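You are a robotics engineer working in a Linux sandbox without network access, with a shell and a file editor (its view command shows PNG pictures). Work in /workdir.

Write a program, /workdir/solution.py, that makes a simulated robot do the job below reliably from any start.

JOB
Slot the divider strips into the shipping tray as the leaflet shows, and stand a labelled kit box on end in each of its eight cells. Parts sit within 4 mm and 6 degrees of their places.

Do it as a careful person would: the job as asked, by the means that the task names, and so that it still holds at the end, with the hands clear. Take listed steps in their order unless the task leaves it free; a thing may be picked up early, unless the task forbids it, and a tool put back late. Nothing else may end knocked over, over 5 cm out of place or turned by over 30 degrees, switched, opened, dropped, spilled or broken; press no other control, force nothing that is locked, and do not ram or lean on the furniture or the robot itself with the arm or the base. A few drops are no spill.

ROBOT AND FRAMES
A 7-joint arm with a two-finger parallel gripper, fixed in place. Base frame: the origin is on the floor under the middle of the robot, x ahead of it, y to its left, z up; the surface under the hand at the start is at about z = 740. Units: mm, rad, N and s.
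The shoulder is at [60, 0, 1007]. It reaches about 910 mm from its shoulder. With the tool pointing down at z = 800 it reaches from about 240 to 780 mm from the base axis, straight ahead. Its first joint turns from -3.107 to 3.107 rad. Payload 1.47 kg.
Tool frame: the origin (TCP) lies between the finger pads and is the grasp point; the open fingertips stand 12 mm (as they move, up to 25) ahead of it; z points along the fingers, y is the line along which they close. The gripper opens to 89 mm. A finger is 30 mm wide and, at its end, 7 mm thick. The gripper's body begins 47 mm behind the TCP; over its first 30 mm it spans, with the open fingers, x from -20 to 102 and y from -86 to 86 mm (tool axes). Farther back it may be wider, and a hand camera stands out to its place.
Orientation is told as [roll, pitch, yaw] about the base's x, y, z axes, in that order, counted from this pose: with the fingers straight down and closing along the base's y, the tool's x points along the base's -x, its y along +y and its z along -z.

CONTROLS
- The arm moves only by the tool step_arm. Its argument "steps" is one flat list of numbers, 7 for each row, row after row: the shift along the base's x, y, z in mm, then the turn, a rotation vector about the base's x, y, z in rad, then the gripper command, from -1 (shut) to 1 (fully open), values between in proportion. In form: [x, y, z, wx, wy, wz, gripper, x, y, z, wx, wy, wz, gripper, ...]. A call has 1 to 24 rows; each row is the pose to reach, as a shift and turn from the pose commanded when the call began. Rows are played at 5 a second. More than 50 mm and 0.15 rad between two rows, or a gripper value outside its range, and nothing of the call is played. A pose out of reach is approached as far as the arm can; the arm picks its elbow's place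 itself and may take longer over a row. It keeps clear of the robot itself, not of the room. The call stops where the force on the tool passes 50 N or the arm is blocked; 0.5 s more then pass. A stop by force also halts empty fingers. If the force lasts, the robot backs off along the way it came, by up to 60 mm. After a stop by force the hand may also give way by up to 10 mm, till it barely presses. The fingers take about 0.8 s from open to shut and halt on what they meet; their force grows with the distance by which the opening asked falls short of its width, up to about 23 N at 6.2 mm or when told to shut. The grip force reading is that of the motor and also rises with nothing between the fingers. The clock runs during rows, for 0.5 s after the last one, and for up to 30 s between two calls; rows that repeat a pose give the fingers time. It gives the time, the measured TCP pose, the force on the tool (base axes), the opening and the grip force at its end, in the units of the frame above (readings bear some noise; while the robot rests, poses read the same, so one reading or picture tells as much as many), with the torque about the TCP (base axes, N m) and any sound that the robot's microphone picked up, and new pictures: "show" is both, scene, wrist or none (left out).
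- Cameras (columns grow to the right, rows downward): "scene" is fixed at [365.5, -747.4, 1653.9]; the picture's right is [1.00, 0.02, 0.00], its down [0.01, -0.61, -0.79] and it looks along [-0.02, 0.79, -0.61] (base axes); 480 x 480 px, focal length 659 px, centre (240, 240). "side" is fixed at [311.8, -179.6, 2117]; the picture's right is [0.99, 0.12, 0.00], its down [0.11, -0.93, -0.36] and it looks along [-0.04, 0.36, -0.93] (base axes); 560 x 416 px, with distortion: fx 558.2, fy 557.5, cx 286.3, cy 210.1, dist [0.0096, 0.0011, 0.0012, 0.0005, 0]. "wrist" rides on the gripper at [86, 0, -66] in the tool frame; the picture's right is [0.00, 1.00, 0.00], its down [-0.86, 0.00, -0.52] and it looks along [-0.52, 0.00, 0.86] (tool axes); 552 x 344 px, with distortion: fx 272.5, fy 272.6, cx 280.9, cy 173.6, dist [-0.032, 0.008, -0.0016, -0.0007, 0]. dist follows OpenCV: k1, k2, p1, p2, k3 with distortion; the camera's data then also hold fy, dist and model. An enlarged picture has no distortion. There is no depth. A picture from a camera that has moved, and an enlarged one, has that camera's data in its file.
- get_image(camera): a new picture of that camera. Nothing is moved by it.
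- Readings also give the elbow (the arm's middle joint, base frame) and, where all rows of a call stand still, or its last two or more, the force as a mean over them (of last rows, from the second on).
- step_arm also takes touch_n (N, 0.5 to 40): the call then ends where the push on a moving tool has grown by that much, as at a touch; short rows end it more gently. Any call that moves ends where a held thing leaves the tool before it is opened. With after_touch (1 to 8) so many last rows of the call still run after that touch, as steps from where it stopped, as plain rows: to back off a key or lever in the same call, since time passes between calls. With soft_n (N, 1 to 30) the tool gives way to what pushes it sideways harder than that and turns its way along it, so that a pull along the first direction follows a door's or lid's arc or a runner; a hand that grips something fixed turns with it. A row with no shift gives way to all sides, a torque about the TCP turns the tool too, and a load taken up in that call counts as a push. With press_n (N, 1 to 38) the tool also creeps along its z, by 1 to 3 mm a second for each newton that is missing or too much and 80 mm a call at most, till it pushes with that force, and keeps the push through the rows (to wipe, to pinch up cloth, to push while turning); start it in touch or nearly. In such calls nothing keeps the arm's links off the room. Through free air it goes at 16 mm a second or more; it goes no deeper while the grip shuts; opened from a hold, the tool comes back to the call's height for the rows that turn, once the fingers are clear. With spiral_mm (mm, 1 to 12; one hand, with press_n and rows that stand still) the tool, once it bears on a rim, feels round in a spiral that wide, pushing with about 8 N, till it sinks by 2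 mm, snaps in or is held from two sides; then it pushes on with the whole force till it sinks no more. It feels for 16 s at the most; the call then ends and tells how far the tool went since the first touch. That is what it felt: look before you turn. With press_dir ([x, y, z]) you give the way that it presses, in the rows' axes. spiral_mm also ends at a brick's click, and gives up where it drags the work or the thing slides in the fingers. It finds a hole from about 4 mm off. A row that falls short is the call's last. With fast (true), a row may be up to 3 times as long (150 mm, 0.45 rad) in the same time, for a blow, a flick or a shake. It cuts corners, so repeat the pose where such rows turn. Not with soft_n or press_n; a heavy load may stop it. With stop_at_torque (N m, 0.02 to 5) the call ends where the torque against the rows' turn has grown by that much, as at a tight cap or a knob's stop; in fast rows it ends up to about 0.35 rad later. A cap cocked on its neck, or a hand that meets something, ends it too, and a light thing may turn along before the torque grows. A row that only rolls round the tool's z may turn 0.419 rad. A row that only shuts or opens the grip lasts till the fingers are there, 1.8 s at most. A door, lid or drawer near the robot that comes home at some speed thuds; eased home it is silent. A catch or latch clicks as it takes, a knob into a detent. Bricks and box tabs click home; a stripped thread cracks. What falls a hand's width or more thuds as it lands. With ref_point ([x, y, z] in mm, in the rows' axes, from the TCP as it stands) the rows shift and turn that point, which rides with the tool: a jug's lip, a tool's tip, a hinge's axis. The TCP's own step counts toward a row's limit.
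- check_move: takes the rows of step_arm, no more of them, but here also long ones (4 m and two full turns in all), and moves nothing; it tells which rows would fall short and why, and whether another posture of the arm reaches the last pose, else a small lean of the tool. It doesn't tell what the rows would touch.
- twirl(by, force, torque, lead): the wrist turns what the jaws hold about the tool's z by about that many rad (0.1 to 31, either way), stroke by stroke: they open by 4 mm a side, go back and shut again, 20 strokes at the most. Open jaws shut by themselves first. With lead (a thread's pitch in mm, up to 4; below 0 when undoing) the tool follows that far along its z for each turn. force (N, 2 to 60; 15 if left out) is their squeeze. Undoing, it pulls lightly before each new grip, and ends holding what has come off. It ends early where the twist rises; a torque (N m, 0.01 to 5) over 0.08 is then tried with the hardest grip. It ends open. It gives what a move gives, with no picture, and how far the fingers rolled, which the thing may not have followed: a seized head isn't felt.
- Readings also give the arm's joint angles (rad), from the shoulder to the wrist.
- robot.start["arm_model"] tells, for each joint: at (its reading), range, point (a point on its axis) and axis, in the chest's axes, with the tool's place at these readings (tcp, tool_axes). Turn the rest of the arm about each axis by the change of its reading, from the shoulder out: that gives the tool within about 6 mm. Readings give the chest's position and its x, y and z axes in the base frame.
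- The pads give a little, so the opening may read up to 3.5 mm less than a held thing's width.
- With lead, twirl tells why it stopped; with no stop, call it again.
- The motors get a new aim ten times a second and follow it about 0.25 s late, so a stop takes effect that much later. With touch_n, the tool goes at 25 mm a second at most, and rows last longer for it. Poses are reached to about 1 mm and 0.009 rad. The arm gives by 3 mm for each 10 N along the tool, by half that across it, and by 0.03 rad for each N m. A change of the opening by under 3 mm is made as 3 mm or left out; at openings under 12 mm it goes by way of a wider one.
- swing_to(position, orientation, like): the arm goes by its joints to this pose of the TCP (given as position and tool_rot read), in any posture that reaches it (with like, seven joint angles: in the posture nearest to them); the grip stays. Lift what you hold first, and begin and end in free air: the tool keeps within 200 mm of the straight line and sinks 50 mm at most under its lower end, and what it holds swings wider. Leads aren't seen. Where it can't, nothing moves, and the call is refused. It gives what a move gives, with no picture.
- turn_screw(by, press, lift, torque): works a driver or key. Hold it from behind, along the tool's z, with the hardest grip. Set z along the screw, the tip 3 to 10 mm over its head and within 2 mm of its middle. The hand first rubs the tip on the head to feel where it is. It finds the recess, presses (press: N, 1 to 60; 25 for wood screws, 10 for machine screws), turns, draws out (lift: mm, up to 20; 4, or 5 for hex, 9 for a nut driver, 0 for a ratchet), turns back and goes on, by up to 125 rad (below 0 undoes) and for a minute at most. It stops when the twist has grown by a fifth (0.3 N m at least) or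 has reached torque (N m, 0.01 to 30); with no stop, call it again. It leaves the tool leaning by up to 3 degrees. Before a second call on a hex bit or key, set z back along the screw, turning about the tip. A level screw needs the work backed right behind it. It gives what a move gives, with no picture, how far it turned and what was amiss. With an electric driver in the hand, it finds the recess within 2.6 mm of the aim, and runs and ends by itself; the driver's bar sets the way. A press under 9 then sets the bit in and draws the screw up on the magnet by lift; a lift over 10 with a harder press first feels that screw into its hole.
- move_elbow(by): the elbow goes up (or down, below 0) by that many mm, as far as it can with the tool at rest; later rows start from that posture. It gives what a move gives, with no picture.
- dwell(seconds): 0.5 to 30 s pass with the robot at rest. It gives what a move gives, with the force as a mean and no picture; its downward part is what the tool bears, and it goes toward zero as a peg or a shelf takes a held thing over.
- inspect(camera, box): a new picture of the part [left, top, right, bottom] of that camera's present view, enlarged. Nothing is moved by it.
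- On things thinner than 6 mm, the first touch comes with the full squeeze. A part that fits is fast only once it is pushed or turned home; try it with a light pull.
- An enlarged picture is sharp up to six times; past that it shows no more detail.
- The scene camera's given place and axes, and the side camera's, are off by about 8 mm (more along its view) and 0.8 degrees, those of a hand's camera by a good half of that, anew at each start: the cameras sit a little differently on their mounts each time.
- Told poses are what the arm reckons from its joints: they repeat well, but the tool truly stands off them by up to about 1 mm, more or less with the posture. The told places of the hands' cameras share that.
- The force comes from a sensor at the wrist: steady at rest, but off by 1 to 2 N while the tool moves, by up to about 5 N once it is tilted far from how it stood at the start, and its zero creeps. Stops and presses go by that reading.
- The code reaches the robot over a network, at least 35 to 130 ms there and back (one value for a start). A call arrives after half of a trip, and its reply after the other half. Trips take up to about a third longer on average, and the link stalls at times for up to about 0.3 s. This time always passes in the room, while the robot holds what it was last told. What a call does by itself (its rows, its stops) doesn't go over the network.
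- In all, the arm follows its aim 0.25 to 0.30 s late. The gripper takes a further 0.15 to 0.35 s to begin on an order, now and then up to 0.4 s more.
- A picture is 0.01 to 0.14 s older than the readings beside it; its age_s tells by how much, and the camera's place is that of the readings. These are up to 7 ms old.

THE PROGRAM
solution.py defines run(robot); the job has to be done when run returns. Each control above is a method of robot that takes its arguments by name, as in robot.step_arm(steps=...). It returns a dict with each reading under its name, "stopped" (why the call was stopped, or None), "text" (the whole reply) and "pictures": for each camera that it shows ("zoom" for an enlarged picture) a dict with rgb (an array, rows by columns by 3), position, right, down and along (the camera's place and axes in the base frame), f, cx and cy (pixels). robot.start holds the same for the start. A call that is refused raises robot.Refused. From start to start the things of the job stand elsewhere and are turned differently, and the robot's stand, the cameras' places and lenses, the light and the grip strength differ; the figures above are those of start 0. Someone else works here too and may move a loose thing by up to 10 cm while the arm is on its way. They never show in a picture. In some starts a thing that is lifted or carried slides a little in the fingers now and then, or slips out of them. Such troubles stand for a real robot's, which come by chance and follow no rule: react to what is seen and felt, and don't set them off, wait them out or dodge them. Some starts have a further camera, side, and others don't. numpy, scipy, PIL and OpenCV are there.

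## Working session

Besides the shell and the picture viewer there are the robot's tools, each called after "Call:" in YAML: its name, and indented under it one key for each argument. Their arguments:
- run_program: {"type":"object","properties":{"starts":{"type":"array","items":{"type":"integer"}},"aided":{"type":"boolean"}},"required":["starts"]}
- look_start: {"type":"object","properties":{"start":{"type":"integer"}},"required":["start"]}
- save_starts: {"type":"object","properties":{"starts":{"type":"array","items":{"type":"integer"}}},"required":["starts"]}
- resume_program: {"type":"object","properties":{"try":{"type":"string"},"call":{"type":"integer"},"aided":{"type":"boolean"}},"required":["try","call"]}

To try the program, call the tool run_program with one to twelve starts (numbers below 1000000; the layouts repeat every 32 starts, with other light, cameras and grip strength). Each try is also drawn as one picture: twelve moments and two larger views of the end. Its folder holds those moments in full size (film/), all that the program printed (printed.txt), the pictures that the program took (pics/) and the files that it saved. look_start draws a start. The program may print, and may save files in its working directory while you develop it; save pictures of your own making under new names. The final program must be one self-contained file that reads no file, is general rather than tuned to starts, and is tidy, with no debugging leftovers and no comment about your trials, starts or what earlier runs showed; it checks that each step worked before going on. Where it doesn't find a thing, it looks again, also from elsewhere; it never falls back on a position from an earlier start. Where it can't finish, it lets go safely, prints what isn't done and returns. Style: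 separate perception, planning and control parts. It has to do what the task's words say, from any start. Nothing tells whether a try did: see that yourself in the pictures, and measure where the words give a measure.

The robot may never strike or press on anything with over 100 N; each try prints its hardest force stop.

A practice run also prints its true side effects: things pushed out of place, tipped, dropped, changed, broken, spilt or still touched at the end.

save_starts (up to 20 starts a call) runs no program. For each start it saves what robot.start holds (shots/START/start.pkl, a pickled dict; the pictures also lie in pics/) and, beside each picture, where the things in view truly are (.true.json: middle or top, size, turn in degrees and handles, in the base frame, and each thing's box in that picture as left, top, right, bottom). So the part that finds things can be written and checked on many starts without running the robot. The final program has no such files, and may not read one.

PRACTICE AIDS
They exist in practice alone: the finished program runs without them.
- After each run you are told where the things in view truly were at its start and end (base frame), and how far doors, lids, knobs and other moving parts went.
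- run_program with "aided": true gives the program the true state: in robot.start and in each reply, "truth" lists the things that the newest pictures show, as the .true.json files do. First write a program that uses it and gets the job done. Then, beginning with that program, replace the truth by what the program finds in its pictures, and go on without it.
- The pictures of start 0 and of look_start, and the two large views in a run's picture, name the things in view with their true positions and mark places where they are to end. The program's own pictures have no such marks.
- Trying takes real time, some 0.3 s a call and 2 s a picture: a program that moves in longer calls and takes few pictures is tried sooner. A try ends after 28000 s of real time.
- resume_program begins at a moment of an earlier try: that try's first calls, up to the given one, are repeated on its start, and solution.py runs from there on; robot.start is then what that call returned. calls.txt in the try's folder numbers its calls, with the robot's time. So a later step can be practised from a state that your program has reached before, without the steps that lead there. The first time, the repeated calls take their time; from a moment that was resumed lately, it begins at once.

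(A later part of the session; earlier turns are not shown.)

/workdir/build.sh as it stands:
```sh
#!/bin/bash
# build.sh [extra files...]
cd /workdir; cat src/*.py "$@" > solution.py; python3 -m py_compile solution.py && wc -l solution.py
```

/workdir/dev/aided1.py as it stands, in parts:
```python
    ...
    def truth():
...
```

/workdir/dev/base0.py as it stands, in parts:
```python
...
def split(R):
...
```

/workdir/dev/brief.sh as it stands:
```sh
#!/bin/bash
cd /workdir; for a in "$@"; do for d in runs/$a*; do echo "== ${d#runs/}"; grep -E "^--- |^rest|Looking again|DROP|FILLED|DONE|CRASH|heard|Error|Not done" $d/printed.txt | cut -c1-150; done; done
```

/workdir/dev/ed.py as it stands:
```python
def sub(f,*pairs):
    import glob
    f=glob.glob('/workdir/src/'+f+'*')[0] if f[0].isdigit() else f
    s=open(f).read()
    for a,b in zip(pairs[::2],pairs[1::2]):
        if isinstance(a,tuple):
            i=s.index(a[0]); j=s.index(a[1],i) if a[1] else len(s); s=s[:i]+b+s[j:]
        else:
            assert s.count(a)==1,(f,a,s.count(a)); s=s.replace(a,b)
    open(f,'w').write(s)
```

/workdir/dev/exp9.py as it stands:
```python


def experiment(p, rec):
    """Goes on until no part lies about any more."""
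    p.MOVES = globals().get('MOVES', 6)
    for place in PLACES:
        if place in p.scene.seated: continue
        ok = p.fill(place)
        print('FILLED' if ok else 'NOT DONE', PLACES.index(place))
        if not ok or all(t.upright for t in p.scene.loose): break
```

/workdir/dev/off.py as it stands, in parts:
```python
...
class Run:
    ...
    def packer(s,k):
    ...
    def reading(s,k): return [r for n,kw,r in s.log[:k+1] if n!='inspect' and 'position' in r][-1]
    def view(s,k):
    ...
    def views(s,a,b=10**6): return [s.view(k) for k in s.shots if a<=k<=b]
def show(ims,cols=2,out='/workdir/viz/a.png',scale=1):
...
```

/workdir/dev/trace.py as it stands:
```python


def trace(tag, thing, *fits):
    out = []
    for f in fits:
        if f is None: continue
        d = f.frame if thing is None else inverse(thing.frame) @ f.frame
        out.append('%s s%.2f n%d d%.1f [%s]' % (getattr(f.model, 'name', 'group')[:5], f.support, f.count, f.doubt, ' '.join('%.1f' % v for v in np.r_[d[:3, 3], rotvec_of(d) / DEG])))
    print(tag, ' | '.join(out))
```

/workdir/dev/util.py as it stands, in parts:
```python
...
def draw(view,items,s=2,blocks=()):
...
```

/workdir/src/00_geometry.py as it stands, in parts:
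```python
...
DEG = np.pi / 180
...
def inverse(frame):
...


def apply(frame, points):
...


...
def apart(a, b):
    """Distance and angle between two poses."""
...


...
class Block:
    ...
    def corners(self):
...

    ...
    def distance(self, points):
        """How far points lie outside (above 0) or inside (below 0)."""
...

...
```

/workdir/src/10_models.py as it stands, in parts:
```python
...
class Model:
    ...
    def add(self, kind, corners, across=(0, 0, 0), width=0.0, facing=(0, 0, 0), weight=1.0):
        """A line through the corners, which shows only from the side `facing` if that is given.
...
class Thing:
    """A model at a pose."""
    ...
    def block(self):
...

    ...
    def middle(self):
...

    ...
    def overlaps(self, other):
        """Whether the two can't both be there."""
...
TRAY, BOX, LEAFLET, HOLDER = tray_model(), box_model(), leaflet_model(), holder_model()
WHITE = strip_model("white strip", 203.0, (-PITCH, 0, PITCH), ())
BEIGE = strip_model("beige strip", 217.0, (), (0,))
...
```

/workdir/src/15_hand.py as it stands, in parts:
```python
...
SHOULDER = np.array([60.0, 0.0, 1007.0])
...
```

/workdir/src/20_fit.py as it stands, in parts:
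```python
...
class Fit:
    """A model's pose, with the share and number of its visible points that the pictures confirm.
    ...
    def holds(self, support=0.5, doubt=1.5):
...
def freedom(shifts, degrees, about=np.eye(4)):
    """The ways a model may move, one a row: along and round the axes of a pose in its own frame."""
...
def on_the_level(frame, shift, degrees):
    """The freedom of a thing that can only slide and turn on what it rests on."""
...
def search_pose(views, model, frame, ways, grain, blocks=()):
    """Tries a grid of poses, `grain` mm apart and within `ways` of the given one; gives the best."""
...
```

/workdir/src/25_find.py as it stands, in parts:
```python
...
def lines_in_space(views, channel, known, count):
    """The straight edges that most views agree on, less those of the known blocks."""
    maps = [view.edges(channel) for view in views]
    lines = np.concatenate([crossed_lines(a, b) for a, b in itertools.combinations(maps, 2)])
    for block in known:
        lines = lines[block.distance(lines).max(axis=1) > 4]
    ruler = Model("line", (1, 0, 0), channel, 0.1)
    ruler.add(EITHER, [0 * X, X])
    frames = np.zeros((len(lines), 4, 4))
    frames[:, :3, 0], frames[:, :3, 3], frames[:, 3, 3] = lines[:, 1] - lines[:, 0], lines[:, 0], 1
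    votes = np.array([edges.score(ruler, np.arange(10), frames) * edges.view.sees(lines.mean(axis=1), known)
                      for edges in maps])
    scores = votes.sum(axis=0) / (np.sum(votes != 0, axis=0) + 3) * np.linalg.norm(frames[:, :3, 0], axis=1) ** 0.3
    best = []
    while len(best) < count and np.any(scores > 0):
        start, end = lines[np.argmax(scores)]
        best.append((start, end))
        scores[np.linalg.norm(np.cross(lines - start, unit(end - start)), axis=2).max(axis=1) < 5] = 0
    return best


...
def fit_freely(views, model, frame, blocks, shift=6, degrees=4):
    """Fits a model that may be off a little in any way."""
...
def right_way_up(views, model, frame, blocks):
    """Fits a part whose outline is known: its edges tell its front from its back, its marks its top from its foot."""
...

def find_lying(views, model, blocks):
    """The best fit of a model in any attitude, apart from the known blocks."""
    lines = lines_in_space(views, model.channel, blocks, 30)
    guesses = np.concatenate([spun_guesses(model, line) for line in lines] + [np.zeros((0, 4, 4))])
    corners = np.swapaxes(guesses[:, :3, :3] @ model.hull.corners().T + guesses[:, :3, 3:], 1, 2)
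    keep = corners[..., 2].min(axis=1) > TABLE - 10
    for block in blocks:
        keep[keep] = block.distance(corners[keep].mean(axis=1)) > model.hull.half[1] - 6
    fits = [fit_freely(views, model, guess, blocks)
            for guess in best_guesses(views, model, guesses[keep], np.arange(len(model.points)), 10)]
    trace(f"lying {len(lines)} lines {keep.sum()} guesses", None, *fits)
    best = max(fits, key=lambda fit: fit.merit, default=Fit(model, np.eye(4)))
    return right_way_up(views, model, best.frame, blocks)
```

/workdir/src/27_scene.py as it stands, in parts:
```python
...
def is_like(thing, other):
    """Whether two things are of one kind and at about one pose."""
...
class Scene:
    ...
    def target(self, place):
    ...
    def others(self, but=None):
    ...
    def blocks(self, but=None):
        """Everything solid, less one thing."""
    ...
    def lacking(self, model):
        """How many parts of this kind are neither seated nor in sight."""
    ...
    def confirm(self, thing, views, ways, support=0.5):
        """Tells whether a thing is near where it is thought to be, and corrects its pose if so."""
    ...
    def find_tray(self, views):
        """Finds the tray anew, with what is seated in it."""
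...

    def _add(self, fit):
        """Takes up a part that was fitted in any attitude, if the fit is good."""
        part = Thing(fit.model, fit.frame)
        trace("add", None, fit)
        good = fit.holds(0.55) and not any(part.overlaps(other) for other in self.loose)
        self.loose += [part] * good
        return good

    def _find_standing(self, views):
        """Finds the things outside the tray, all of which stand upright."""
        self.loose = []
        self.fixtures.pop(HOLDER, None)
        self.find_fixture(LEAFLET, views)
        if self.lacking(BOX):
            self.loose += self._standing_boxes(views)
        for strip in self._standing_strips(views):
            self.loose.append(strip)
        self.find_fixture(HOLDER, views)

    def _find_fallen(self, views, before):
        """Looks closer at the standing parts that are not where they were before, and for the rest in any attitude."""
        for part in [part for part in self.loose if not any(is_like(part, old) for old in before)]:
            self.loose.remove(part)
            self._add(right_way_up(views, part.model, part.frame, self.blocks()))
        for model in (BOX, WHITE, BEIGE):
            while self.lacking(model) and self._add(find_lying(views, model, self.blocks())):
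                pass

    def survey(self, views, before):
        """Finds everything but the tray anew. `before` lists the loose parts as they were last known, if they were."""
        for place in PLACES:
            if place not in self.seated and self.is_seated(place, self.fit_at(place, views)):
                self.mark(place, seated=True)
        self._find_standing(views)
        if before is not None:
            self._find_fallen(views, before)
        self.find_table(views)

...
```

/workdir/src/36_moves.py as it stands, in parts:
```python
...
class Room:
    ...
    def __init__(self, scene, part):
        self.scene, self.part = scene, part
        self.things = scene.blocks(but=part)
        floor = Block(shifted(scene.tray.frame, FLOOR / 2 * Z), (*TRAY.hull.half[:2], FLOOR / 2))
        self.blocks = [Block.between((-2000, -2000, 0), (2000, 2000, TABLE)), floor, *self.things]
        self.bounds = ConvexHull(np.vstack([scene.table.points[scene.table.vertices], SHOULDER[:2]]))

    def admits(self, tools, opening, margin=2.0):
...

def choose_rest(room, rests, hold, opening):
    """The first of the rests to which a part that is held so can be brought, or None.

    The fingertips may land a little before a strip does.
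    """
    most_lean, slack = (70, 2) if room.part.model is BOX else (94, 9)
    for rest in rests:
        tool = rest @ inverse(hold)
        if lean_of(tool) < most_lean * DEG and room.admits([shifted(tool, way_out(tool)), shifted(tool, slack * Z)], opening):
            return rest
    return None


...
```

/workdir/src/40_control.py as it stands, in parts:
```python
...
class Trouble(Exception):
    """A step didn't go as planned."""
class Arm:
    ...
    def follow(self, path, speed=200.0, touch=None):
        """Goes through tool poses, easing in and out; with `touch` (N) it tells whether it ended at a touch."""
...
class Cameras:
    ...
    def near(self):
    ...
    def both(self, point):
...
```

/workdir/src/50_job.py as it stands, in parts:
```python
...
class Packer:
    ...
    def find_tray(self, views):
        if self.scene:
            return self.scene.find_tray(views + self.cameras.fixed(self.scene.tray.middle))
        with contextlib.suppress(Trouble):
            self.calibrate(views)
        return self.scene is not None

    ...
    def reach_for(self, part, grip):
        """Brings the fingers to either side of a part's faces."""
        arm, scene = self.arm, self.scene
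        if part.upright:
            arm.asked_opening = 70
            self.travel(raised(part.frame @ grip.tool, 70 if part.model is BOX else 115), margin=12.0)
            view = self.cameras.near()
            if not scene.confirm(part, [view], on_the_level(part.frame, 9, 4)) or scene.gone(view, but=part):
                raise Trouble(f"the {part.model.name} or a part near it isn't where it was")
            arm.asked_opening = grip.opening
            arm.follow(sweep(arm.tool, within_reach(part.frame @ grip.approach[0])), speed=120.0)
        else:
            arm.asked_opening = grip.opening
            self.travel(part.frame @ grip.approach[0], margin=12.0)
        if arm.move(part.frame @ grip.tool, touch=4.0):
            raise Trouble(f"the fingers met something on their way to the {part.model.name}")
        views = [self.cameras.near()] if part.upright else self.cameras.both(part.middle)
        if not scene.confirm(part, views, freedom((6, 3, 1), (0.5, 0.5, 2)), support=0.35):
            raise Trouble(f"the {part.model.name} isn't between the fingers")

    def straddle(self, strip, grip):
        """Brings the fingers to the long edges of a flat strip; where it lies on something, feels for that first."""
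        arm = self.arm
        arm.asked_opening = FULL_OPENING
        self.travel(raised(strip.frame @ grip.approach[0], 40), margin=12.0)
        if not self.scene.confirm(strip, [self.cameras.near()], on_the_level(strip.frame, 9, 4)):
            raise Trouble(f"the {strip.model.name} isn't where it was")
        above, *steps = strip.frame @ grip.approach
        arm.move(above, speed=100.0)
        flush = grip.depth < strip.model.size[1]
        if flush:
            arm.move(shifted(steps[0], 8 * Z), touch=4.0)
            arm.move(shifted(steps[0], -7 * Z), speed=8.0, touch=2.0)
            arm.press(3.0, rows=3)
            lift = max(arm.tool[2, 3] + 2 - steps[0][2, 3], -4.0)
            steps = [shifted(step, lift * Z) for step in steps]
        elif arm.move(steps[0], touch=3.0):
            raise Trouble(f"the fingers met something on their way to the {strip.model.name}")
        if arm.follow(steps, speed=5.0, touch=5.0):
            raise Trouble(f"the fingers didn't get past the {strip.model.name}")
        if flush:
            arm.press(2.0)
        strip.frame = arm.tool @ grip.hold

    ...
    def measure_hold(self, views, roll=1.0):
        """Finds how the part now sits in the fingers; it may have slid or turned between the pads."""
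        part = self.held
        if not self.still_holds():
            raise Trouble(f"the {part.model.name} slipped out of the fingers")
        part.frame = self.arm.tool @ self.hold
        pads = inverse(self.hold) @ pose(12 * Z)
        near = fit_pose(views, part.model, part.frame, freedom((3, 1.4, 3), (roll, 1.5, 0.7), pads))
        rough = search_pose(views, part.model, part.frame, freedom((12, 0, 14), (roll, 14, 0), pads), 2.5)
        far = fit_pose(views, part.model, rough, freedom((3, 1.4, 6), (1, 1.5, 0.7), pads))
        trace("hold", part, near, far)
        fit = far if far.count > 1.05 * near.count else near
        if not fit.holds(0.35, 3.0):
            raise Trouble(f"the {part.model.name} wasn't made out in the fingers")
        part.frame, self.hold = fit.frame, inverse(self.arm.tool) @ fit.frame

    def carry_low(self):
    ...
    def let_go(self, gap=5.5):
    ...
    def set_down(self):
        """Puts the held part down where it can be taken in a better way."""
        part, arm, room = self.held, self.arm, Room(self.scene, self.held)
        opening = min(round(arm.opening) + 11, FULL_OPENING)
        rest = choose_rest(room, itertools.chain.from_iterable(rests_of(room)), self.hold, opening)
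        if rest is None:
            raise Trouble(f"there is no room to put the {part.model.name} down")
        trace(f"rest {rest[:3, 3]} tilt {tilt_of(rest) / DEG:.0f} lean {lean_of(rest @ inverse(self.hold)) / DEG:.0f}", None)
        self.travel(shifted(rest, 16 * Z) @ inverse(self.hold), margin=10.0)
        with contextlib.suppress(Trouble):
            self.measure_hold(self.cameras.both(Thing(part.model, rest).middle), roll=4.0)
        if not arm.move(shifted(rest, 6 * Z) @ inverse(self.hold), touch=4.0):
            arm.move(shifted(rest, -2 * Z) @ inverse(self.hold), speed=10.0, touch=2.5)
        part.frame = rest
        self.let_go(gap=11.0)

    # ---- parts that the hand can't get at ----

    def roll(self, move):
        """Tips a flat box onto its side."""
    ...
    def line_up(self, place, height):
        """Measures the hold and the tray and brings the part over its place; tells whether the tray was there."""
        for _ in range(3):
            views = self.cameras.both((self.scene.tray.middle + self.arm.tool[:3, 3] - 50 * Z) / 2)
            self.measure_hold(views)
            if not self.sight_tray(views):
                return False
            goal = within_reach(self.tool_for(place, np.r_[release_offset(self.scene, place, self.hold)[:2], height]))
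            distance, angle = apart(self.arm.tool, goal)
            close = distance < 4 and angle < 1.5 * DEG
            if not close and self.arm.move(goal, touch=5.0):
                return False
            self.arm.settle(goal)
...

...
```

```bash
cd /workdir && python3 - <<'EOF'
exec(open('/workdir/dev/ed.py').read())
sub('27',('    def _add(self, fit):','    def _find_standing'),'''    def _add(self, fit):
        """Takes up a part that was fitted in any attitude, if the fit is good."""
        part = Thing(fit.model, fit.frame)
        trace("add", None, fit)
        good = fit.holds(0.55) and self._is_new(part)
        self.loose += [part] * good
        return good

    def _is_new(self, part):
        return not (any(part.overlaps(other) for other in self.loose)
                    or any(is_like(part, Thing(place.model, self.target(place))) for place in self.seated))

''',
'''        for model in (BOX, WHITE, BEIGE):
            while''','''        for part in sorted(before, key=lambda part: -part.middle[2]):
            if self.lacking(part.model) and self._is_new(part):
                self._add(fit_freely(views, part.model, part.frame, self.blocks()))
        for model in (BOX, WHITE, BEIGE):
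            while''')
sub('25','''        keep[keep] = block.distance(corners[keep].mean(axis=1)) > model.hull.half[1] - 6
''','''        keep[keep] = block.distance(corners[keep].mean(axis=1)) > model.hull.half[1] - 6
        keep[keep] = block.distance(corners[keep]).mean(axis=1) > 12
''')
sub('36','''        self.bounds = ConvexHull(np.vstack([scene.table.points[scene.table.vertices], SHOULDER[:2]]))
''','''        outline = scene.table.points[scene.table.vertices]
        self.bounds = ConvexHull(np.vstack([outline, outline + (SHOULDER - scene.tray.middle)[:2]]))
''',
('def choose_rest','    for rest in rests'),'''def choose_rest(room, rests, hold, opening, leeway=0.0):
    """The first of the rests to which a part that is held so can be brought, or None.

    The fingertips may land a little before a strip does.
    """
    most_lean, slack = np.add((70, 2) if room.part.model is BOX else (94, 9), leeway)
''')
sub('50','''        views = [self.cameras.near()] if part.upright else self.cameras.both(part.middle)
        if not scene.confirm(part, views, freedom((6, 3, 1), (0.5, 0.5, 2)), support=0.35):
''','''        if part.upright and not scene.confirm(part, [self.cameras.near()], freedom((6, 3, 1), (0.5, 0.5, 2)), 0.35):
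''',
'''turned between the pads."""''','''turned between the pads.

        Tells whether the views were good enough for that.
        """''',
'''        if not fit.holds(0.35, 3.0):
            raise Trouble(f"the {part.model.name} wasn't made out in the fingers")
        part.frame, self.hold = fit.frame, inverse(self.arm.tool) @ fit.frame
''','''        if fit.holds(0.35, 1.4):
            part.frame, self.hold = fit.frame, inverse(self.arm.tool) @ fit.frame
        return part.frame is fit.frame
''',
'''            self.measure_hold(views)
''','''            if not self.measure_hold(views):
                raise Trouble(f"the {place.model.name} wasn't made out in the fingers")
''',
'''self.hold, opening)
        if rest is None''','''self.hold, opening, leeway=5.0)
        if rest is None''',
'''        with contextlib.suppress(Trouble):
            self.measure_hold(self.cameras.both(Thing(part.model, rest).middle), roll=4.0)
''','''        self.measure_hold(self.cameras.both(Thing(part.model, rest).middle), roll=4.0)
''',
'''        part.frame = rest
        self.let_go(gap=11.0)
''','''        part.frame = rest
        self.let_go(gap=11.0)
        self.upset = part.middle
        if not self.scene.confirm(part, self.cameras.both(part.middle), on_the_level(rest, 12, 6)):
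            raise Trouble(f"the {part.model.name} wasn't seen where it was put down")
''',
'''        if arm.follow(steps, speed=5.0, touch=5.0):
''','''        arm.follow(steps, speed=5.0, touch=5.0)
        if apart(arm.tool, steps[-1])[1] > 1.5 * DEG:
''')
EOF
grep -n "def overlaps" -A4 src/10_models.py; ./build.sh dev/trace.py dev/exp9.py dev/harness.py; cat dev/t9.py | head -30
```

```text
189:    def overlaps(self, other):
190-        """Whether the two can't both be there."""
191-        core = Block(self.block.frame, np.maximum(self.block.half - 7, 0.1))
192-        return other.block.distance(core.skin(8.0)).min() < 3
193-
2233 solution.py
exec(open('/workdir/dev/off.py').read())
ims=[]
for d in sorted(x.split('/')[-1] for a in sys.argv[1:] for x in glob.glob(f'/workdir/runs/{a}*')):
    R=Run(d); ks=[k for k in R.shots if R.log[k][1]['camera']=='scene']; sc=R.packer(ks[0]).scene
    z=R.view(ks[0]); z.mount=np.eye(4)
    first=pickle.load(open(R.d+'/first.pkl','rb')); T=tool_of(first)
    w=View(first['pictures']['scene'],np.eye(4),[b.at(T) for b in finger_blocks(88)+body_blocks(88)]+arm_blocks(T,first['elbow']))
    t0=time.time(); off=calibrate_fixed([w,z],[sc.tray,*sc.others()]); dt=time.time()-t0
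    out=[]
    for o in (R.state(len(R.log)-1)['offset'],off):
        if o is None or len(ks)<3: continue
        v=R.view(ks[2]); v.mount=inverse(v.told)@o@v.told; t=[t for t in v.truth if 'white' in t['name']]
        if not t or t[0]['tilt']>5: continue
        F=tpose(t[0]); f=fit_pose([v],WHITE,F,freedom((5,0,5),(0,1,0))); out.append('s%.2f %s'%(f.support,v6(inverse(F)@f.frame)[[0,2]]))
    print('   ',d,'%.1fs'%dt,out); ims.append(z.rgb.astype(np.uint8))
show(ims[:12],4,scale=.6)
```

```bash
cd /workdir && python3 - <<'EOF'
exec(open('/workdir/dev/ed.py').read())
sub('25','''        keep[keep] = block.distance(corners[keep]).mean(axis=1) > 12
''','',
'''        lines = lines[block.distance(lines).max(axis=1) > 4]''','''        lines = lines[block.distance(0.8 * lines + 0.2 * lines[:, ::-1]).max(axis=1) > 3]''',
'''def find_lying(views, model, blocks):
    """The best fit of a model in any attitude, apart from the known blocks."""''','''def find_lying(views, model, blocks, wanted):
    """The best of the wanted fits of a model in any attitude, apart from the known blocks."""''',
'''max(fits, key=lambda fit: fit.merit, default=Fit(model, np.eye(4)))''','''max(filter(wanted, fits), key=lambda fit: fit.merit, default=Fit(model, np.eye(4)))''')
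sub('10','''    def overlaps(self, other):''','''    def overlaps(self, other, gap=3.0):''','.min() < 3','.min() < gap')
sub('27',('    def _add(self, fit):','    def _find_standing'),'''    def _is_new(self, fit, support=0.3):
        """Whether a fit shows a part that isn't known yet."""
        part = Thing(fit.model, fit.frame)
        if not fit.holds(support) or any(part.overlaps(other, gap=-1.0) for other in self.loose):
            return False
        points = apply(fit.frame, fit.model.points[np.concatenate([match[1] for match in fit.matches])])
        known = [Thing(place.model, self.target(place)) for place in self.seated] + self.loose
        return np.mean(np.any([thing.block.distance(points) < 2 for thing in known], axis=0)) < 0.5

    def _add(self, fit):
        """Takes up a part that was fitted in any attitude, if the fit is good."""
        good = self._is_new(fit, 0.55)
        trace(f"add {good}", None, fit)
        self.loose += [Thing(fit.model, fit.frame)] * int(good)
        return good

''','''            if self.lacking(part.model) and self._is_new(part):''','''            if self.lacking(part.model) and not any(is_like(part, other) for other in self.loose):''')
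EOF
./build.sh dev/trace.py dev/exp9.py dev/harness.py
cat > dev/t11.py <<'EOF'
"""Replays every stock-take after the first one of the given runs and compares with the truth."""
exec(open('/workdir/dev/off.py').read())
import re,io
for d in sorted(x.split('/')[-1] for a in sys.argv[1:] for x in glob.glob(f'/workdir/runs/{a}*')):
    if not os.path.exists(f'/workdir/runs/{d}/log.pkl'): continue
    R=Run(d); sw=[k for k,(n,kw,r) in enumerate(R.log) if n=='swing_to' and abs(kw['position'][2]-1110)<1 and not r.get('earlier') and r.get('state')]
    for a in sw:
        ks=[]
        for k in R.shots:
            if k>a and R.log[k][1]['camera']=='wrist':
                if k-(ks[-1] if ks else a)>5 or R.reading(k)['opening']<85 or len(ks)==11 or R.reading(k)['position'][2]<985: break
                ks.append(k)
        if len(ks)<7: continue
        V=[R.view(k) for k in ks]; sc=R.packer(a).scene; t0=time.time()
        buf=io.StringIO()
        with contextlib.redirect_stdout(buf): sc.find_tray(V); sc.survey(V,sc.loose)
        T={tuple(np.round(np.array(t['centre'])/4)):t for v in V for t in v.truth if 'box' in t['name'] or 'divider' in t['name']}
        known=[Thing(p.model,sc.target(p)) for p in sc.seated]+sc.loose
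        err=[(t['name'][:9],t['centre'],t['tilt'],round(min(np.linalg.norm(x.middle-t['centre']) for x in known),1)) for t in T.values()]
        bad=[e for e in err if e[3]>4]
        print(d,a,len(V),'%.0fs'%(time.time()-t0),'fallen',[e[2:] for e in err if e[2]>5],'BAD' if bad else '',bad or '',flush=True)
        if bad and os.environ.get('V'): print('\n'.join(l[:300] for l in buf.getvalue().split('\n') if not l.startswith('at place')))
EOF
(python3 dev/t11.py 028 > /tmp/a.txt &  python3 dev/t11.py 029 034 035 > /tmp/b.txt; wait); cat /tmp/a.txt /tmp/b.txt
```

```text
2236 solution.pyTraceback (most recent call last):
  File "/workdir/dev/t11.py", line 16, in <module>
    with contextlib.redirect_stdout(buf): sc.find_tray(V); sc.survey(V,sc.loose)
                                                           ~~~~~~~~~^^^^^^^^^^^^
  File "<string>", line 1133, in survey
  File "<string>", line 1123, in _find_fallen
TypeError: find_lying() missing 1 required positional argument: 'wanted'
Traceback (most recent call last):
  File "/workdir/dev/t11.py", line 16, in <module>
    with contextlib.redirect_stdout(buf): sc.find_tray(V); sc.survey(V,sc.loose)
                                                           ~~~~~~~~~^^^^^^^^^^^^
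  File "<string>", line 1133, in survey
  File "<string>", line 1123, in _find_fallen
TypeError: find_lying() missing 1 required positional argument: 'wanted'
```

```bash
cd /workdir && sed -i 's/find_lying(views, model, self.blocks())/find_lying(views, model, self.blocks(), self._is_new)/' src/27_scene.py && ./build.sh dev/trace.py dev/exp9.py dev/harness.py; (python3 dev/t11.py 028 > /tmp/a.txt &  python3 dev/t11.py 029 034 035 > /tmp/b.txt; wait); cat /tmp/a.txt /tmp/b.txt
```

```text
2236 solution.py
028_start44 132 11 27s fallen [(84, np.float64(0.9))]  
028_start45 42 11 36s fallen [(90, np.float64(0.9))]  
028_start46 74 11 30s fallen [(90, np.float64(1.0))]  
028_start47 43 11 42s fallen [(90, np.float64(0.7))] BAD [('beige div', [627.0, 97.0, 789.0], 0, np.float64(60.5))]
028_start48 136 11 30s fallen [(91, np.float64(0.5))]  
028_start49 102 11 33s fallen [(90, np.float64(0.6))]  
028_start50 113 11 24s fallen []  
028_start51 94 11 33s fallen [(90, np.float64(0.9))]  
028_start64 123 11 33s fallen [(90, np.float64(0.4))]  
028_start65 161 11 30s fallen [(90, np.float64(1.2))]  
028_start66 108 11 22s fallen []  
028_start67 42 11 35s fallen [(44, np.float64(0.5))]  
029_start68 287 11 20s fallen [(90, np.float64(798.8))] BAD [('labelled ', [174.0, 444.0, 21.0], 90, np.float64(798.8))]
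029_start69 235 11 19s fallen []  
029_start70 235 11 20s fallen []  
029_start71 196 11 26s fallen [(90, np.float64(0.8))]  
029_start72 166 11 18s fallen []  
029_start73 260 11 16s fallen []  
029_start74 195 11 29s fallen [(32, np.float64(0.6))]  
029_start76 92 11 33s fallen [(90, np.float64(0.7))]  
029_start76 141 11 34s fallen [(90, np.float64(1.0))]  
029_start77 175 11 37s fallen [(90, np.float64(0.4)), (90, np.float64(0.8))]  
029_start78 186 11 27s fallen []  
034_start45 79 11 27s fallen [(90, np.float64(1.2))]  
034_start45 96 7 14s fallen [(90, np.float64(1.2))]  
035_start48 176 11 27s fallen [(91, np.float64(0.6))]  
035_start48 241 11 30s fallen [(90, np.float64(169.1))] BAD [('beige div', [250.0, 401.0, 892.0], 90, np.float64(169.1)), ('labelled ', [235.0, 402.0, 815.0], 0, np.float64(139.4)), ('labelled ', [292.0, 448.0, 815.0], 0, np.float64(87.5))]
numpy/_core/fromnumeric.py:3860: RuntimeWarning: Mean of empty slice.
  return _methods._mean(a, axis=axis, dtype=dtype,
numpy/_core/_methods.py:144: RuntimeWarning: invalid value encountered in divide
  ret = ret.dtype.type(ret / rcount)
numpy/_core/fromnumeric.py:3860: RuntimeWarning: Mean of empty slice.
  return _methods._mean(a, axis=axis, dtype=dtype,
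numpy/_core/_methods.py:144: RuntimeWarning: invalid value encountered in divide
  ret = ret.dtype.type(ret / rcount)
```

```bash
cd /workdir && (V=1 python3 dev/t11.py 028_start47 > /tmp/a.txt 2>&1 &  V=1 python3 dev/t11.py 035 > /tmp/b.txt 2>&1; wait); cat /tmp/a.txt /tmp/b.txt | cut -c1-260; python3 - <<'EOF'
exec(open('/workdir/dev/off.py').read())
R=Run('035_start48')
V=[v for v in R.views(241,265) if v.cam=='wrist']
sc=R.packer(241).scene
s=[t for t in sc.loose if t.model is BEIGE]
print([t.middle for t in s])
ims=[draw(v,[(BEIGE,t.frame) for t in s],1) for v in V[-4:]]
show(ims,2)
EOF
```

```text
028_start47 43 11 42s fallen [(90, np.float64(0.7))] BAD [('beige div', [627.0, 97.0, 789.0], 0, np.float64(60.5))]
find tray tray s0.80 n1733 d0.1 [-0.1 0.1 0.1 0.0 0.0 -0.0]
fixture leafl s0.96 n359 d0.2 [560.0 350.9 740.0 0.0 0.0 -46.8] | leafl s0.70 n256 d0.3 [534.0 378.6 740.0 0.0 0.0 -46.8]
notch 0.96 
confirm beige s0.78 n1122 d0.1 [0.0 0.0 0.0 0.0 0.0 0.0]
notch 0.96 
confirm beige s0.62 n953 d0.1 [0.0 0.0 0.0 0.0 0.0 0.0]
fixture strip s0.71 n662 d0.1 [610.3 72.9 740.0 0.0 0.0 -36.0] | strip s0.71 n662 d0.1 [610.3 72.9 740.0 0.0 0.0 144.0]
add False beige s0.36 n465 d0.3 [632.7 95.1 745.9 1.6 1.8 -36.9]
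lying 30 lines 28352 guesses white s0.89 n1433 d0.1 [524.3 101.2 835.2 21.1 115.5 116.5] | white s0.89 n1435 d0.1 [524.3 101.2 835.2 -88.5 16.1 -16.3] | white s0.89 n1435 d0.1 [524.3 101.2 835.2 21.1 115.5 116.5] | white s0.89 n1428 d0.1 [524.3 101.2 835.2 21.
  marks 9.55 -0.10 
add True white s0.89 n1433 d0.1 [524.3 101.2 835.2 -88.5 16.1 -16.3]
lying 30 lines 48474 guesses beige s0.83 n817 d0.3 [661.5 143.4 745.9 0.5 2.2 144.0] | beige s0.83 n817 d0.3 [661.5 143.4 745.9 -1.7 0.4 -36.0] | beige s0.84 n766 d0.3 [590.6 45.9 745.4 0.1 0.4 144.0] | beige s0.86 n767 d0.3 [592.8 49.2 745.5 2.2 -0.8 -36.1] |
  marks 0.39 -0.14 
add True beige s0.60 n855 d0.2 [597.0 297.0 851.2 70.8 163.4 8.7]

035_start48 176 11 27s fallen [(91, np.float64(0.6))]  
035_start48 241 11 35s fallen [(90, np.float64(169.1))] BAD [('beige div', [250.0, 401.0, 892.0], 90, np.float64(169.1)), ('labelled ', [235.0, 402.0, 815.0], 0, np.float64(139.4)), ('labelled ', [292.0, 448.0, 815.0], 0, np.float64(87.5))]
find tray tray s0.91 n1577 d0.1 [-0.1 0.1 0.0 0.0 0.0 0.0]
fixture leafl s0.93 n277 d0.2 [682.8 359.3 740.0 0.0 0.0 -46.4] | leafl s0.93 n276 d0.2 [682.8 359.3 740.0 0.0 0.0 -46.4]
fixture strip s0.97 n1037 d0.1 [691.3 129.8 740.0 0.0 0.0 166.9] | strip s0.97 n1037 d0.1 [691.3 129.8 740.0 0.0 0.0 -13.1]
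add False beige s0.48 n301 d0.3 [216.4 432.9 892.1 88.0 21.7 21.3]
add False kit b s0.50 n529 d0.7 [290.7 448.9 737.7 0.2 0.6 -39.3]
add False kit b s0.41 n258 d0.6 [233.1 402.8 740.7 0.3 0.7 -46.8]
lying 30 lines 37868 guesses kit b s0.45 n302 d0.7 [850.9 241.7 782.4 -69.0 -58.7 4.7] | kit b s0.90 n95 d3.0 [864.1 241.5 761.1 -69.0 -58.5 4.7] | kit b s0.36 n126 d1.1 [757.5 344.1 769.5 95.8 10.0 57.2] | kit b s0.47 n284 d0.9 [854.0 243.0 773.7 -71.9 -56.0 
  marks 0.00 0.00 
add False kit b s0.00 n0 d5.5 [863.2 244.7 753.9 -76.6 -51.3 10.1]
lying 30 lines 42416 guesses beige s0.67 n171 d0.6 [507.5 385.2 757.1 -15.0 -41.3 129.3] | beige s0.67 n170 d0.6 [507.5 385.2 757.1 33.5 -12.2 -44.2] | beige s0.87 n261 d0.7 [473.3 348.9 744.7 0.4 0.0 -45.5] | beige s0.87 n263 d0.7 [473.2 348.9 744.8 0.1 -0.5 
  marks -0.11 -0.03 
add False beige s0.42 n549 d0.4 [736.0 297.7 752.1 -10.5 -25.0 131.7]

[array([236.58, 396.27, 892.  ])]
```

View /workdir/viz/a.png

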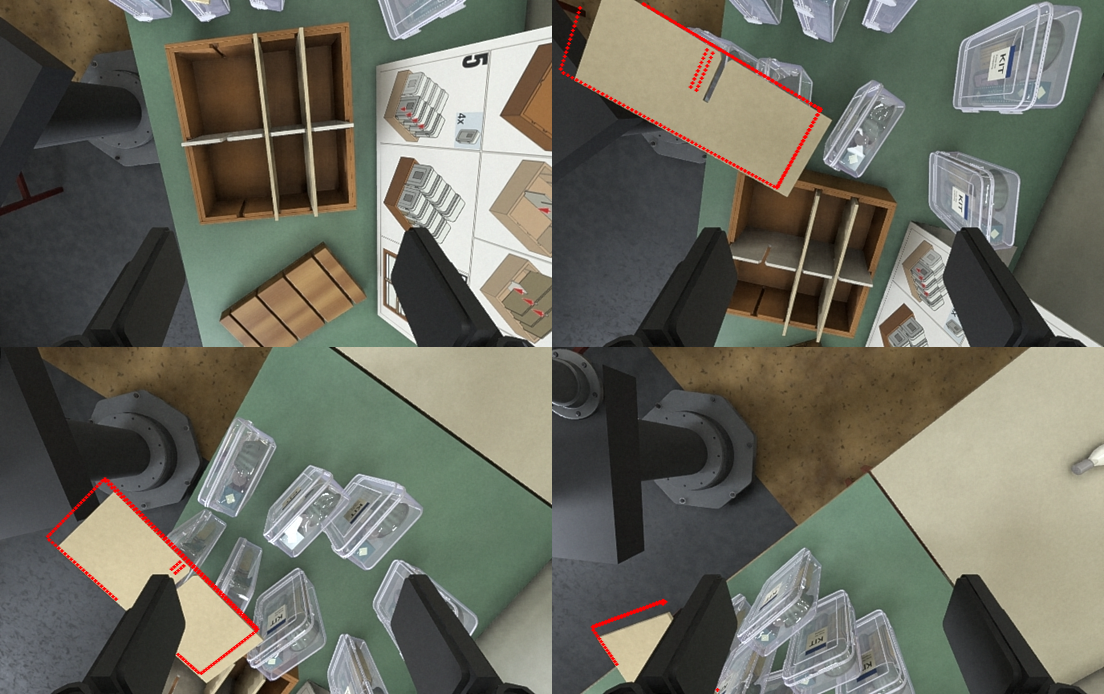

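```bash
cd /workdir && grep -h "^add" runs/02[89]*/printed.txt | awk '{print $2, ($2=="kit")?$4:$3, ($2=="kit")?$5:$4}' | sort | tr '\n' ';'; python3 - <<'EOF'
exec(open('/workdir/dev/ed.py').read())
sub('27',('    def _is_new(self','    def _find_standing'),'''    def _is_new(self, fit, support=0.3):
        """Whether a fit shows a part that isn't known yet."""
        part = Thing(fit.model, fit.frame)
        if not fit.holds(support) or any(part.overlaps(other, gap=-1.0) for other in self.loose):
            return False
        points = apply(fit.frame, fit.model.points[np.concatenate([match[1] for match in fit.matches])])
        known = [Thing(place.model, self.target(place)) for place in self.seated] + self.others()
        return np.mean(np.any([thing.block.distance(points) < 2 for thing in known], axis=0)) < 0.5

    def _add(self, fit, support=0.55):
        """Takes up a part that was fitted in any attitude, if the fit is good."""
        good = self._is_new(fit, support)
        trace(f"add {good}", None, fit)
        if good:
            self.loose.append(Thing(fit.model, fit.frame))
        return good

''',
('    def _find_fallen','    def survey'),'''    def _find_again(self, views, before):
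        """Looks for the parts that are still missing near where they were before; they may be partly hidden."""
        for old in sorted(before, key=lambda part: -part.middle[2]):
            if self.lacking(old.model) and not any(old.overlaps(part, gap=-1.0) for part in self.loose):
                rough = search_pose(views, old.model, old.frame, on_the_level(old.frame, 20, 6), 3.0, self.blocks())
                self._add(fit_freely(views, old.model, rough, self.blocks(), 3, 1), 0.5 if old.model is BOX else 0.6)

    def _find_fallen(self, views, before):
        """Looks closer at the standing parts that are not where they were before, and for the rest in any attitude."""
        for part in [part for part in self.loose if not any(is_like(part, old) for old in before)]:
            self.loose.remove(part)
            self._add(right_way_up(views, part.model, part.frame, self.blocks()))
        self._find_again(views, before)
        for model, support in ((WHITE, 0.68), (BEIGE, 0.68), (BOX, 0.55)):
            while self.lacking(model) and self._add(find_lying(views, model, self.blocks(), self._is_new), support):
                self._find_again(views, before)

''')
EOF
(V=1 python3 dev/t11.py 028_start47 > /tmp/a.txt 2>&1 &  V=1 python3 dev/t11.py 035 > /tmp/b.txt 2>&1; wait); cat /tmp/a.txt /tmp/b.txt | cut -c1-260
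```

```text
beige s0.35 n79;beige s0.78 n1269;beige s0.82 n1292;beige s0.84 n1135;beige s0.84 n1267;beige s0.86 n845;beige s0.90 n1482;beige s0.92 n1344;beige s0.92 n1400;beige s0.92 n1487;beige s0.95 n1410;beige s0.97 n1573;kit s0.03 n173;kit s0.04 n102;kit s0.19 n177;kit s0.22 n166;kit s0.57 n598;kit s0.71 n1335;kit s0.73 n1055;kit s0.74 n1375;kit s0.75 n1520;kit s0.78 n1442;kit s0.85 n1477;kit s0.89 n1130;white s0.78 n1797;white s0.81 n1323;white s0.87 n2386;white s0.88 n1886;white s0.89 n1433;white s0.97 n1561;028_start47 43 11 42s fallen [(90, np.float64(0.7))]  
035_start48 176 11 38s fallen [(91, np.float64(0.6))]  
035_start48 241 11 29s fallen [(90, np.float64(0.3))]  
```

```bash
cd /workdir && ./build.sh dev/trace.py dev/exp9.py dev/harness.py
```

```text
2242 solution.py
```

Call:
resume_program:
  try: "028_start45"
  call: 67
  aided: true

```text
start 45: the program ran to its end; ended at 268 s after 76 calls; force stops 0; side effects: none; picture: runs/037_start45/film.png
truly, at the start (base frame, mm): shipping tray middle [520.0, 214.0, 775.0], turned -42.0 degrees; white divider strip middle [653.0, -35.0, 789.0], turned -50.0 degrees; beige divider strip middle [699.0, 4.0, 789.0], turned -50.0 degrees; beige divider strip middle [745.0, 42.0, 789.0], turned -50.0 degrees; beige divider strip middle [791.0, 81.0, 789.0], turned -50.0 degrees; labelled kit box middle [294.0, 290.0, 815.0], turned -49.0 degrees; labelled kit box middle [345.0, 375.0, 815.0], turned -45.0 degrees; labelled kit box middle [407.0, 420.0, 815.0], turned -35.0 degrees; labelled kit box middle [518.0, 472.0, 815.0], turned -46.0 degrees; labelled kit box middle [207.0, 394.0, 815.0], turned -25.0 degrees; labelled kit box middle [260.0, 454.0, 815.0], turned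 -46.0 degrees; labelled kit box middle [276.0, 531.0, 815.0], turned -38.0 degrees; labelled kit box middle [491.0, 610.0, 815.0], turned 79.0 degrees
truly, at the end (base frame, mm): shipping tray middle [519.0, 210.0, 775.0], turned -42.0 degrees; white divider strip middle [519.0, 209.0, 791.0], turned -132.0 degrees; beige divider strip middle [699.0, 4.0, 789.0], turned -50.0 degrees; beige divider strip middle [745.0, 43.0, 789.0], turned -50.0 degrees; beige divider strip middle [791.0, 81.0, 789.0], turned -50.0 degrees; labelled kit box middle [294.0, 290.0, 815.0], turned -49.0 degrees; labelled kit box middle [345.0, 375.0, 815.0], turned -45.0 degrees; labelled kit box middle [407.0, 420.0, 815.0], turned -35.0 degrees; labelled kit box middle [518.0, 472.0, 815.0], turned -46.0 degrees; labelled kit box middle [207.0, 394.0, 815.0], turned -25.0 degrees; labelled kit box middle [260.0, 454.0, 815.0], turned -46.0 degrees; labelled kit box middle [276.0, 531.0, 815.0], turned -38.0 degrees; labelled kit box middle [491.0, 610.0, 815.0], turned 79.0 degrees; leaflet middle [776.0, 324.0, 873.0], turned -46.0 degrees; strip holder middle [722.0, 23.0, 751.0], turned -50.0 degrees
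```

Call:
resume_program:
  try: "028_start51"
  call: 119
  aided: true

```text
start 51: the program ran to its end; ended at 316 s after 57 calls; force stops 0; side effects: none; picture: runs/038_start51/film.png
truly, at the start (base frame, mm): shipping tray middle [446.0, 300.0, 775.0], turned -43.0 degrees; white divider strip middle [556.0, 61.0, 789.0], turned -66.0 degrees; beige divider strip middle [611.0, 85.0, 789.0], turned -66.0 degrees; beige divider strip middle [666.0, 109.0, 789.0], turned -66.0 degrees; beige divider strip middle [721.0, 133.0, 789.0], turned -66.0 degrees; labelled kit box middle [236.0, 378.0, 815.0], turned -49.0 degrees; labelled kit box middle [281.0, 451.0, 815.0], turned -45.0 degrees; labelled kit box middle [324.0, 502.0, 815.0], turned -45.0 degrees; labelled kit box middle [475.0, 554.0, 815.0], turned -23.0 degrees; labelled kit box middle [116.0, 458.0, 815.0], turned -45.0 degrees; labelled kit box middle [157.0, 558.0, 815.0], turned -49.0 degrees; labelled kit box middle [227.0, 582.0, 815.0], turned -49.0 degrees; labelled kit box middle [350.0, 646.0, 815.0], turned -50.0 degrees; leaflet middle [737.0, 359.0, 873.0], turned -46.0 degrees; strip holder middle [639.0, 97.0, 751.0], turned -66.0 degrees
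truly, at the end (base frame, mm): shipping tray middle [446.0, 300.0, 775.0], turned -43.0 degrees; white divider strip middle [446.0, 300.0, 791.0], turned 47.0 degrees; beige divider strip middle [446.0, 300.0, 791.0], turned 137.0 degrees; beige divider strip middle [480.0, 337.0, 791.0], turned -43.0 degrees; beige divider strip middle [720.0, 133.0, 789.0], turned -66.0 degrees; labelled kit box middle [236.0, 378.0, 815.0], turned -49.0 degrees; labelled kit box middle [281.0, 452.0, 815.0], turned -45.0 degrees; labelled kit box middle [324.0, 502.0, 815.0], turned -45.0 degrees; labelled kit box middle [475.0, 554.0, 815.0], turned -23.0 degrees; labelled kit box middle [116.0, 458.0, 815.0], turned -45.0 degrees; labelled kit box middle [157.0, 558.0, 815.0], turned -49.0 degrees; labelled kit box middle [227.0, 582.0, 815.0], turned -49.0 degrees; labelled kit box middle [350.0, 646.0, 815.0], turned -50.0 degrees; strip holder middle [637.0, 97.0, 751.0], turned -66.0 degrees; leaflet middle [737.0, 359.0, 873.0], turned -46.0 degrees
```

Call:
resume_program:
  try: "028_start65"
  call: 186
  aided: true

```text
start 65: the program ran to its end; ended at 522 s after 104 calls; force stops 0; side effects: none; picture: runs/039_start65/film.png
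truly, at the start (base frame, mm): shipping tray middle [438.0, 432.0, 775.0], turned -43.0 degrees; white divider strip middle [562.0, 180.0, 789.0], turned -53.0 degrees; beige divider strip middle [610.0, 216.0, 789.0], turned -53.0 degrees; beige divider strip middle [658.0, 252.0, 789.0], turned -53.0 degrees; beige divider strip middle [706.0, 288.0, 789.0], turned -53.0 degrees; labelled kit box middle [190.0, 453.0, 815.0], turned -32.0 degrees; labelled kit box middle [237.0, 540.0, 815.0], turned -37.0 degrees; labelled kit box middle [290.0, 606.0, 815.0], turned -35.0 degrees; labelled kit box middle [390.0, 672.0, 815.0], turned -47.0 degrees; labelled kit box middle [74.0, 579.0, 815.0], turned 43.0 degrees; labelled kit box middle [119.0, 665.0, 815.0], turned -47.0 degrees; labelled kit box middle [188.0, 685.0, 815.0], turned -50.0 degrees; labelled kit box middle [246.0, 739.0, 815.0], turned -66.0 degrees
truly, at the end (base frame, mm): shipping tray middle [439.0, 432.0, 775.0], turned -42.0 degrees; white divider strip middle [438.0, 433.0, 791.0], turned 48.0 degrees; beige divider strip middle [439.0, 433.0, 791.0], turned 137.0 degrees; beige divider strip middle [472.0, 470.0, 791.0], turned 138.0 degrees; beige divider strip middle [404.0, 396.0, 791.0], turned 138.0 degrees; labelled kit box middle [190.0, 453.0, 815.0], turned -32.0 degrees; labelled kit box middle [237.0, 540.0, 815.0], turned -37.0 degrees; labelled kit box middle [290.0, 606.0, 815.0], turned -35.0 degrees; labelled kit box middle [390.0, 672.0, 815.0], turned -47.0 degrees; labelled kit box middle [74.0, 579.0, 815.0], turned 43.0 degrees; labelled kit box middle [119.0, 665.0, 815.0], turned -47.0 degrees; labelled kit box middle [188.0, 685.0, 815.0], turned -50.0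 degrees; labelled kit box middle [246.0, 739.0, 815.0], turned -66.0 degrees; strip holder middle [628.0, 230.0, 751.0], turned -53.0 degrees; leaflet middle [685.0, 515.0, 873.0], turned -45.0 degrees
```

Call:
resume_program:
  try: "028_start67"
  call: 82
  aided: true

```text
start 67: the program ran to its end; ended at 284 s after 54 calls; force stops 0; side effects: none; picture: runs/040_start67/film.png
truly, at the start (base frame, mm): shipping tray middle [482.0, 255.0, 775.0], turned -29.0 degrees; white divider strip middle [624.0, 14.0, 789.0], turned -51.0 degrees; beige divider strip middle [671.0, 52.0, 789.0], turned -51.0 degrees; beige divider strip middle [718.0, 89.0, 789.0], turned -51.0 degrees; beige divider strip middle [764.0, 127.0, 789.0], turned -51.0 degrees; labelled kit box middle [255.0, 332.0, 815.0], turned -35.0 degrees; labelled kit box middle [295.0, 399.0, 815.0], turned -45.0 degrees; labelled kit box middle [360.0, 440.0, 815.0], turned -47.0 degrees; labelled kit box middle [444.0, 516.0, 815.0], turned -34.0 degrees; labelled kit box middle [126.0, 463.0, 815.0], turned -32.0 degrees; labelled kit box middle [229.0, 502.0, 815.0], turned -45.0 degrees; labelled kit box middle [284.0, 553.0, 815.0], turned -43.0 degrees; labelled kit box middle [398.0, 677.0, 815.0], turned -62.0 degrees
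truly, at the end (base frame, mm): shipping tray middle [482.0, 255.0, 775.0], turned -29.0 degrees; white divider strip middle [482.0, 255.0, 791.0], turned -118.0 degrees; beige divider strip middle [673.0, 53.0, 789.0], turned -51.0 degrees; beige divider strip middle [718.0, 89.0, 789.0], turned -51.0 degrees; beige divider strip middle [765.0, 127.0, 789.0], turned -51.0 degrees; labelled kit box middle [255.0, 332.0, 815.0], turned -35.0 degrees; labelled kit box middle [295.0, 399.0, 815.0], turned -45.0 degrees; labelled kit box middle [360.0, 440.0, 815.0], turned -47.0 degrees; labelled kit box middle [444.0, 516.0, 815.0], turned -34.0 degrees; labelled kit box middle [126.0, 463.0, 815.0], turned -32.0 degrees; labelled kit box middle [229.0, 502.0, 815.0], turned -45.0 degrees; labelled kit box middle [284.0, 553.0, 815.0], turned -43.0 degrees; labelled kit box middle [398.0, 677.0, 815.0], turned -62.0 degrees; leaflet middle [774.0, 331.0, 873.0], turned -44.0 degrees; strip holder middle [694.0, 71.0, 751.0], turned -51.0 degrees
```

Call:
resume_program:
  try: "028_start46"
  call: 99
  aided: true

```text
start 46: the program ran to its end; ended at 539 s after 186 calls; force stops 0; side effects: none; picture: runs/041_start46/film.png
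truly, at the start (base frame, mm): shipping tray middle [367.0, 314.0, 775.0], turned -44.0 degrees; white divider strip middle [486.0, 49.0, 789.0], turned -40.0 degrees; beige divider strip middle [525.0, 95.0, 789.0], turned -40.0 degrees; beige divider strip middle [564.0, 141.0, 789.0], turned -40.0 degrees; beige divider strip middle [602.0, 187.0, 789.0], turned -40.0 degrees; labelled kit box middle [141.0, 349.0, 815.0], turned -41.0 degrees; labelled kit box middle [183.0, 462.0, 815.0], turned -51.0 degrees; labelled kit box middle [232.0, 520.0, 815.0], turned -44.0 degrees; labelled kit box middle [274.0, 585.0, 815.0], turned -66.0 degrees; labelled kit box middle [47.0, 463.0, 815.0], turned -49.0 degrees; labelled kit box middle [79.0, 562.0, 815.0], turned -65.0 degrees; labelled kit box middle [124.0, 638.0, 815.0], turned -52.0 degrees; labelled kit box middle [329.0, 662.0, 815.0], turned -71.0 degrees; strip holder middle [544.0, 118.0, 751.0], turned -40.0 degrees
truly, at the end (base frame, mm): shipping tray middle [366.0, 314.0, 775.0], turned -44.0 degrees; white divider strip middle [366.0, 314.0, 791.0], turned 46.0 degrees; beige divider strip middle [366.0, 313.0, 791.0], turned -43.0 degrees; beige divider strip middle [331.0, 278.0, 791.0], turned 136.0 degrees; beige divider strip middle [401.0, 350.0, 791.0], turned -43.0 degrees; labelled kit box middle [141.0, 349.0, 815.0], turned -41.0 degrees; labelled kit box middle [183.0, 462.0, 815.0], turned -51.0 degrees; labelled kit box middle [232.0, 520.0, 815.0], turned -44.0 degrees; labelled kit box middle [274.0, 585.0, 815.0], turned -66.0 degrees; labelled kit box middle [47.0, 463.0, 815.0], turned -49.0 degrees; labelled kit box middle [79.0, 562.0, 815.0], turned -65.0 degrees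; labelled kit box middle [124.0, 638.0, 815.0], turned -52.0 degrees; labelled kit box middle [329.0, 662.0, 815.0], turned -71.0 degrees; strip holder middle [539.0, 112.0, 751.0], turned -40.0 degrees; leaflet middle [583.0, 451.0, 873.0], turned -43.0 degrees
```

```bash
cd /workdir && dev/brief.sh 037 038 039 040 041
```

```text
== 037_start45
--- place 0 Take [595.76 -90.72 742.43] tilt 90 cost 154 open 89.0 depth 1 lean 0 
rest [318.59 402.03 892.  ] tilt 90 lean 1 
--- place 0 Take [348.79 371.43 892.  ] tilt 90 cost 11 open 26.0 depth None lean 90 
FILLED 0
== 038_start51
--- place 2 Take [615.29 185.79 802.52] tilt 90 cost 100 open 89.0 depth 10 lean 20 
rest [219.66 411.78 892.  ] tilt 90 lean 0 
--- place 2 Take [239.36 372.45 892.  ] tilt 90 cost 15 open 26.0 depth None lean 90 
FILLED 2
== 039_start65
Looking again: the arm fell short of its goal.
FILLED 1
--- place 3 Take [649.33 272.92 765.3 ] tilt 89 cost 105 open 89.0 depth 1 lean 1 
Looking again: the fingers didn't close on the beige strip.
--- place 3 Take [645.85 269.71 765.08] tilt 89 cost 105 open 89.0 depth 1 lean 1 
rest [163.3  479.55 892.  ] tilt 90 lean 1 
--- place 3 Take [193.35 447.55 892.  ] tilt 90 cost 15 open 26.0 depth None lean 90 
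FILLED 3
== 040_start67
--- place 0 Take [537.75  82.19 789.95] tilt 43 cost 68 open 89.0 depth 10 lean 48 
rest [425.2  551.02 892.  ] tilt 90 lean 1 
--- place 0 Take [445.07 511.55 892.  ] tilt 90 cost 15 open 26.0 depth None lean 90 
FILLED 0
== 041_start46
--- place 1 Take [601.93 186.4  789.  ] tilt 0 cost 0 open 20.0 depth None lean 0 
FILLED 1
--- place 2 Take [520.99  90.09 789.  ] tilt 0 cost 0 open 20.0 depth None lean 0 
FILLED 2
--- place 3 Take [542.85 139.49 764.31] tilt 90 cost 105 open 89.0 depth 1 lean 0 
Looking again: the fingers didn't get past the beige strip.
--- place 3 Take [539.36 135.45 764.65] tilt 90 cost 105 open 89.0 depth 1 lean 0 
Looking again: the fingers didn't close on the beige strip.
--- place 3 Take [535.41 130.04 764.82] tilt 90 cost 105 open 89.0 depth 1 lean 0 
rest [111.52 374.2  892.  ] tilt 90 lean 0 
--- place 3 Take [145.67 346.6  892.  ] tilt 90 cost 13 open 26.0 depth None lean 90 
FILLED 3
```

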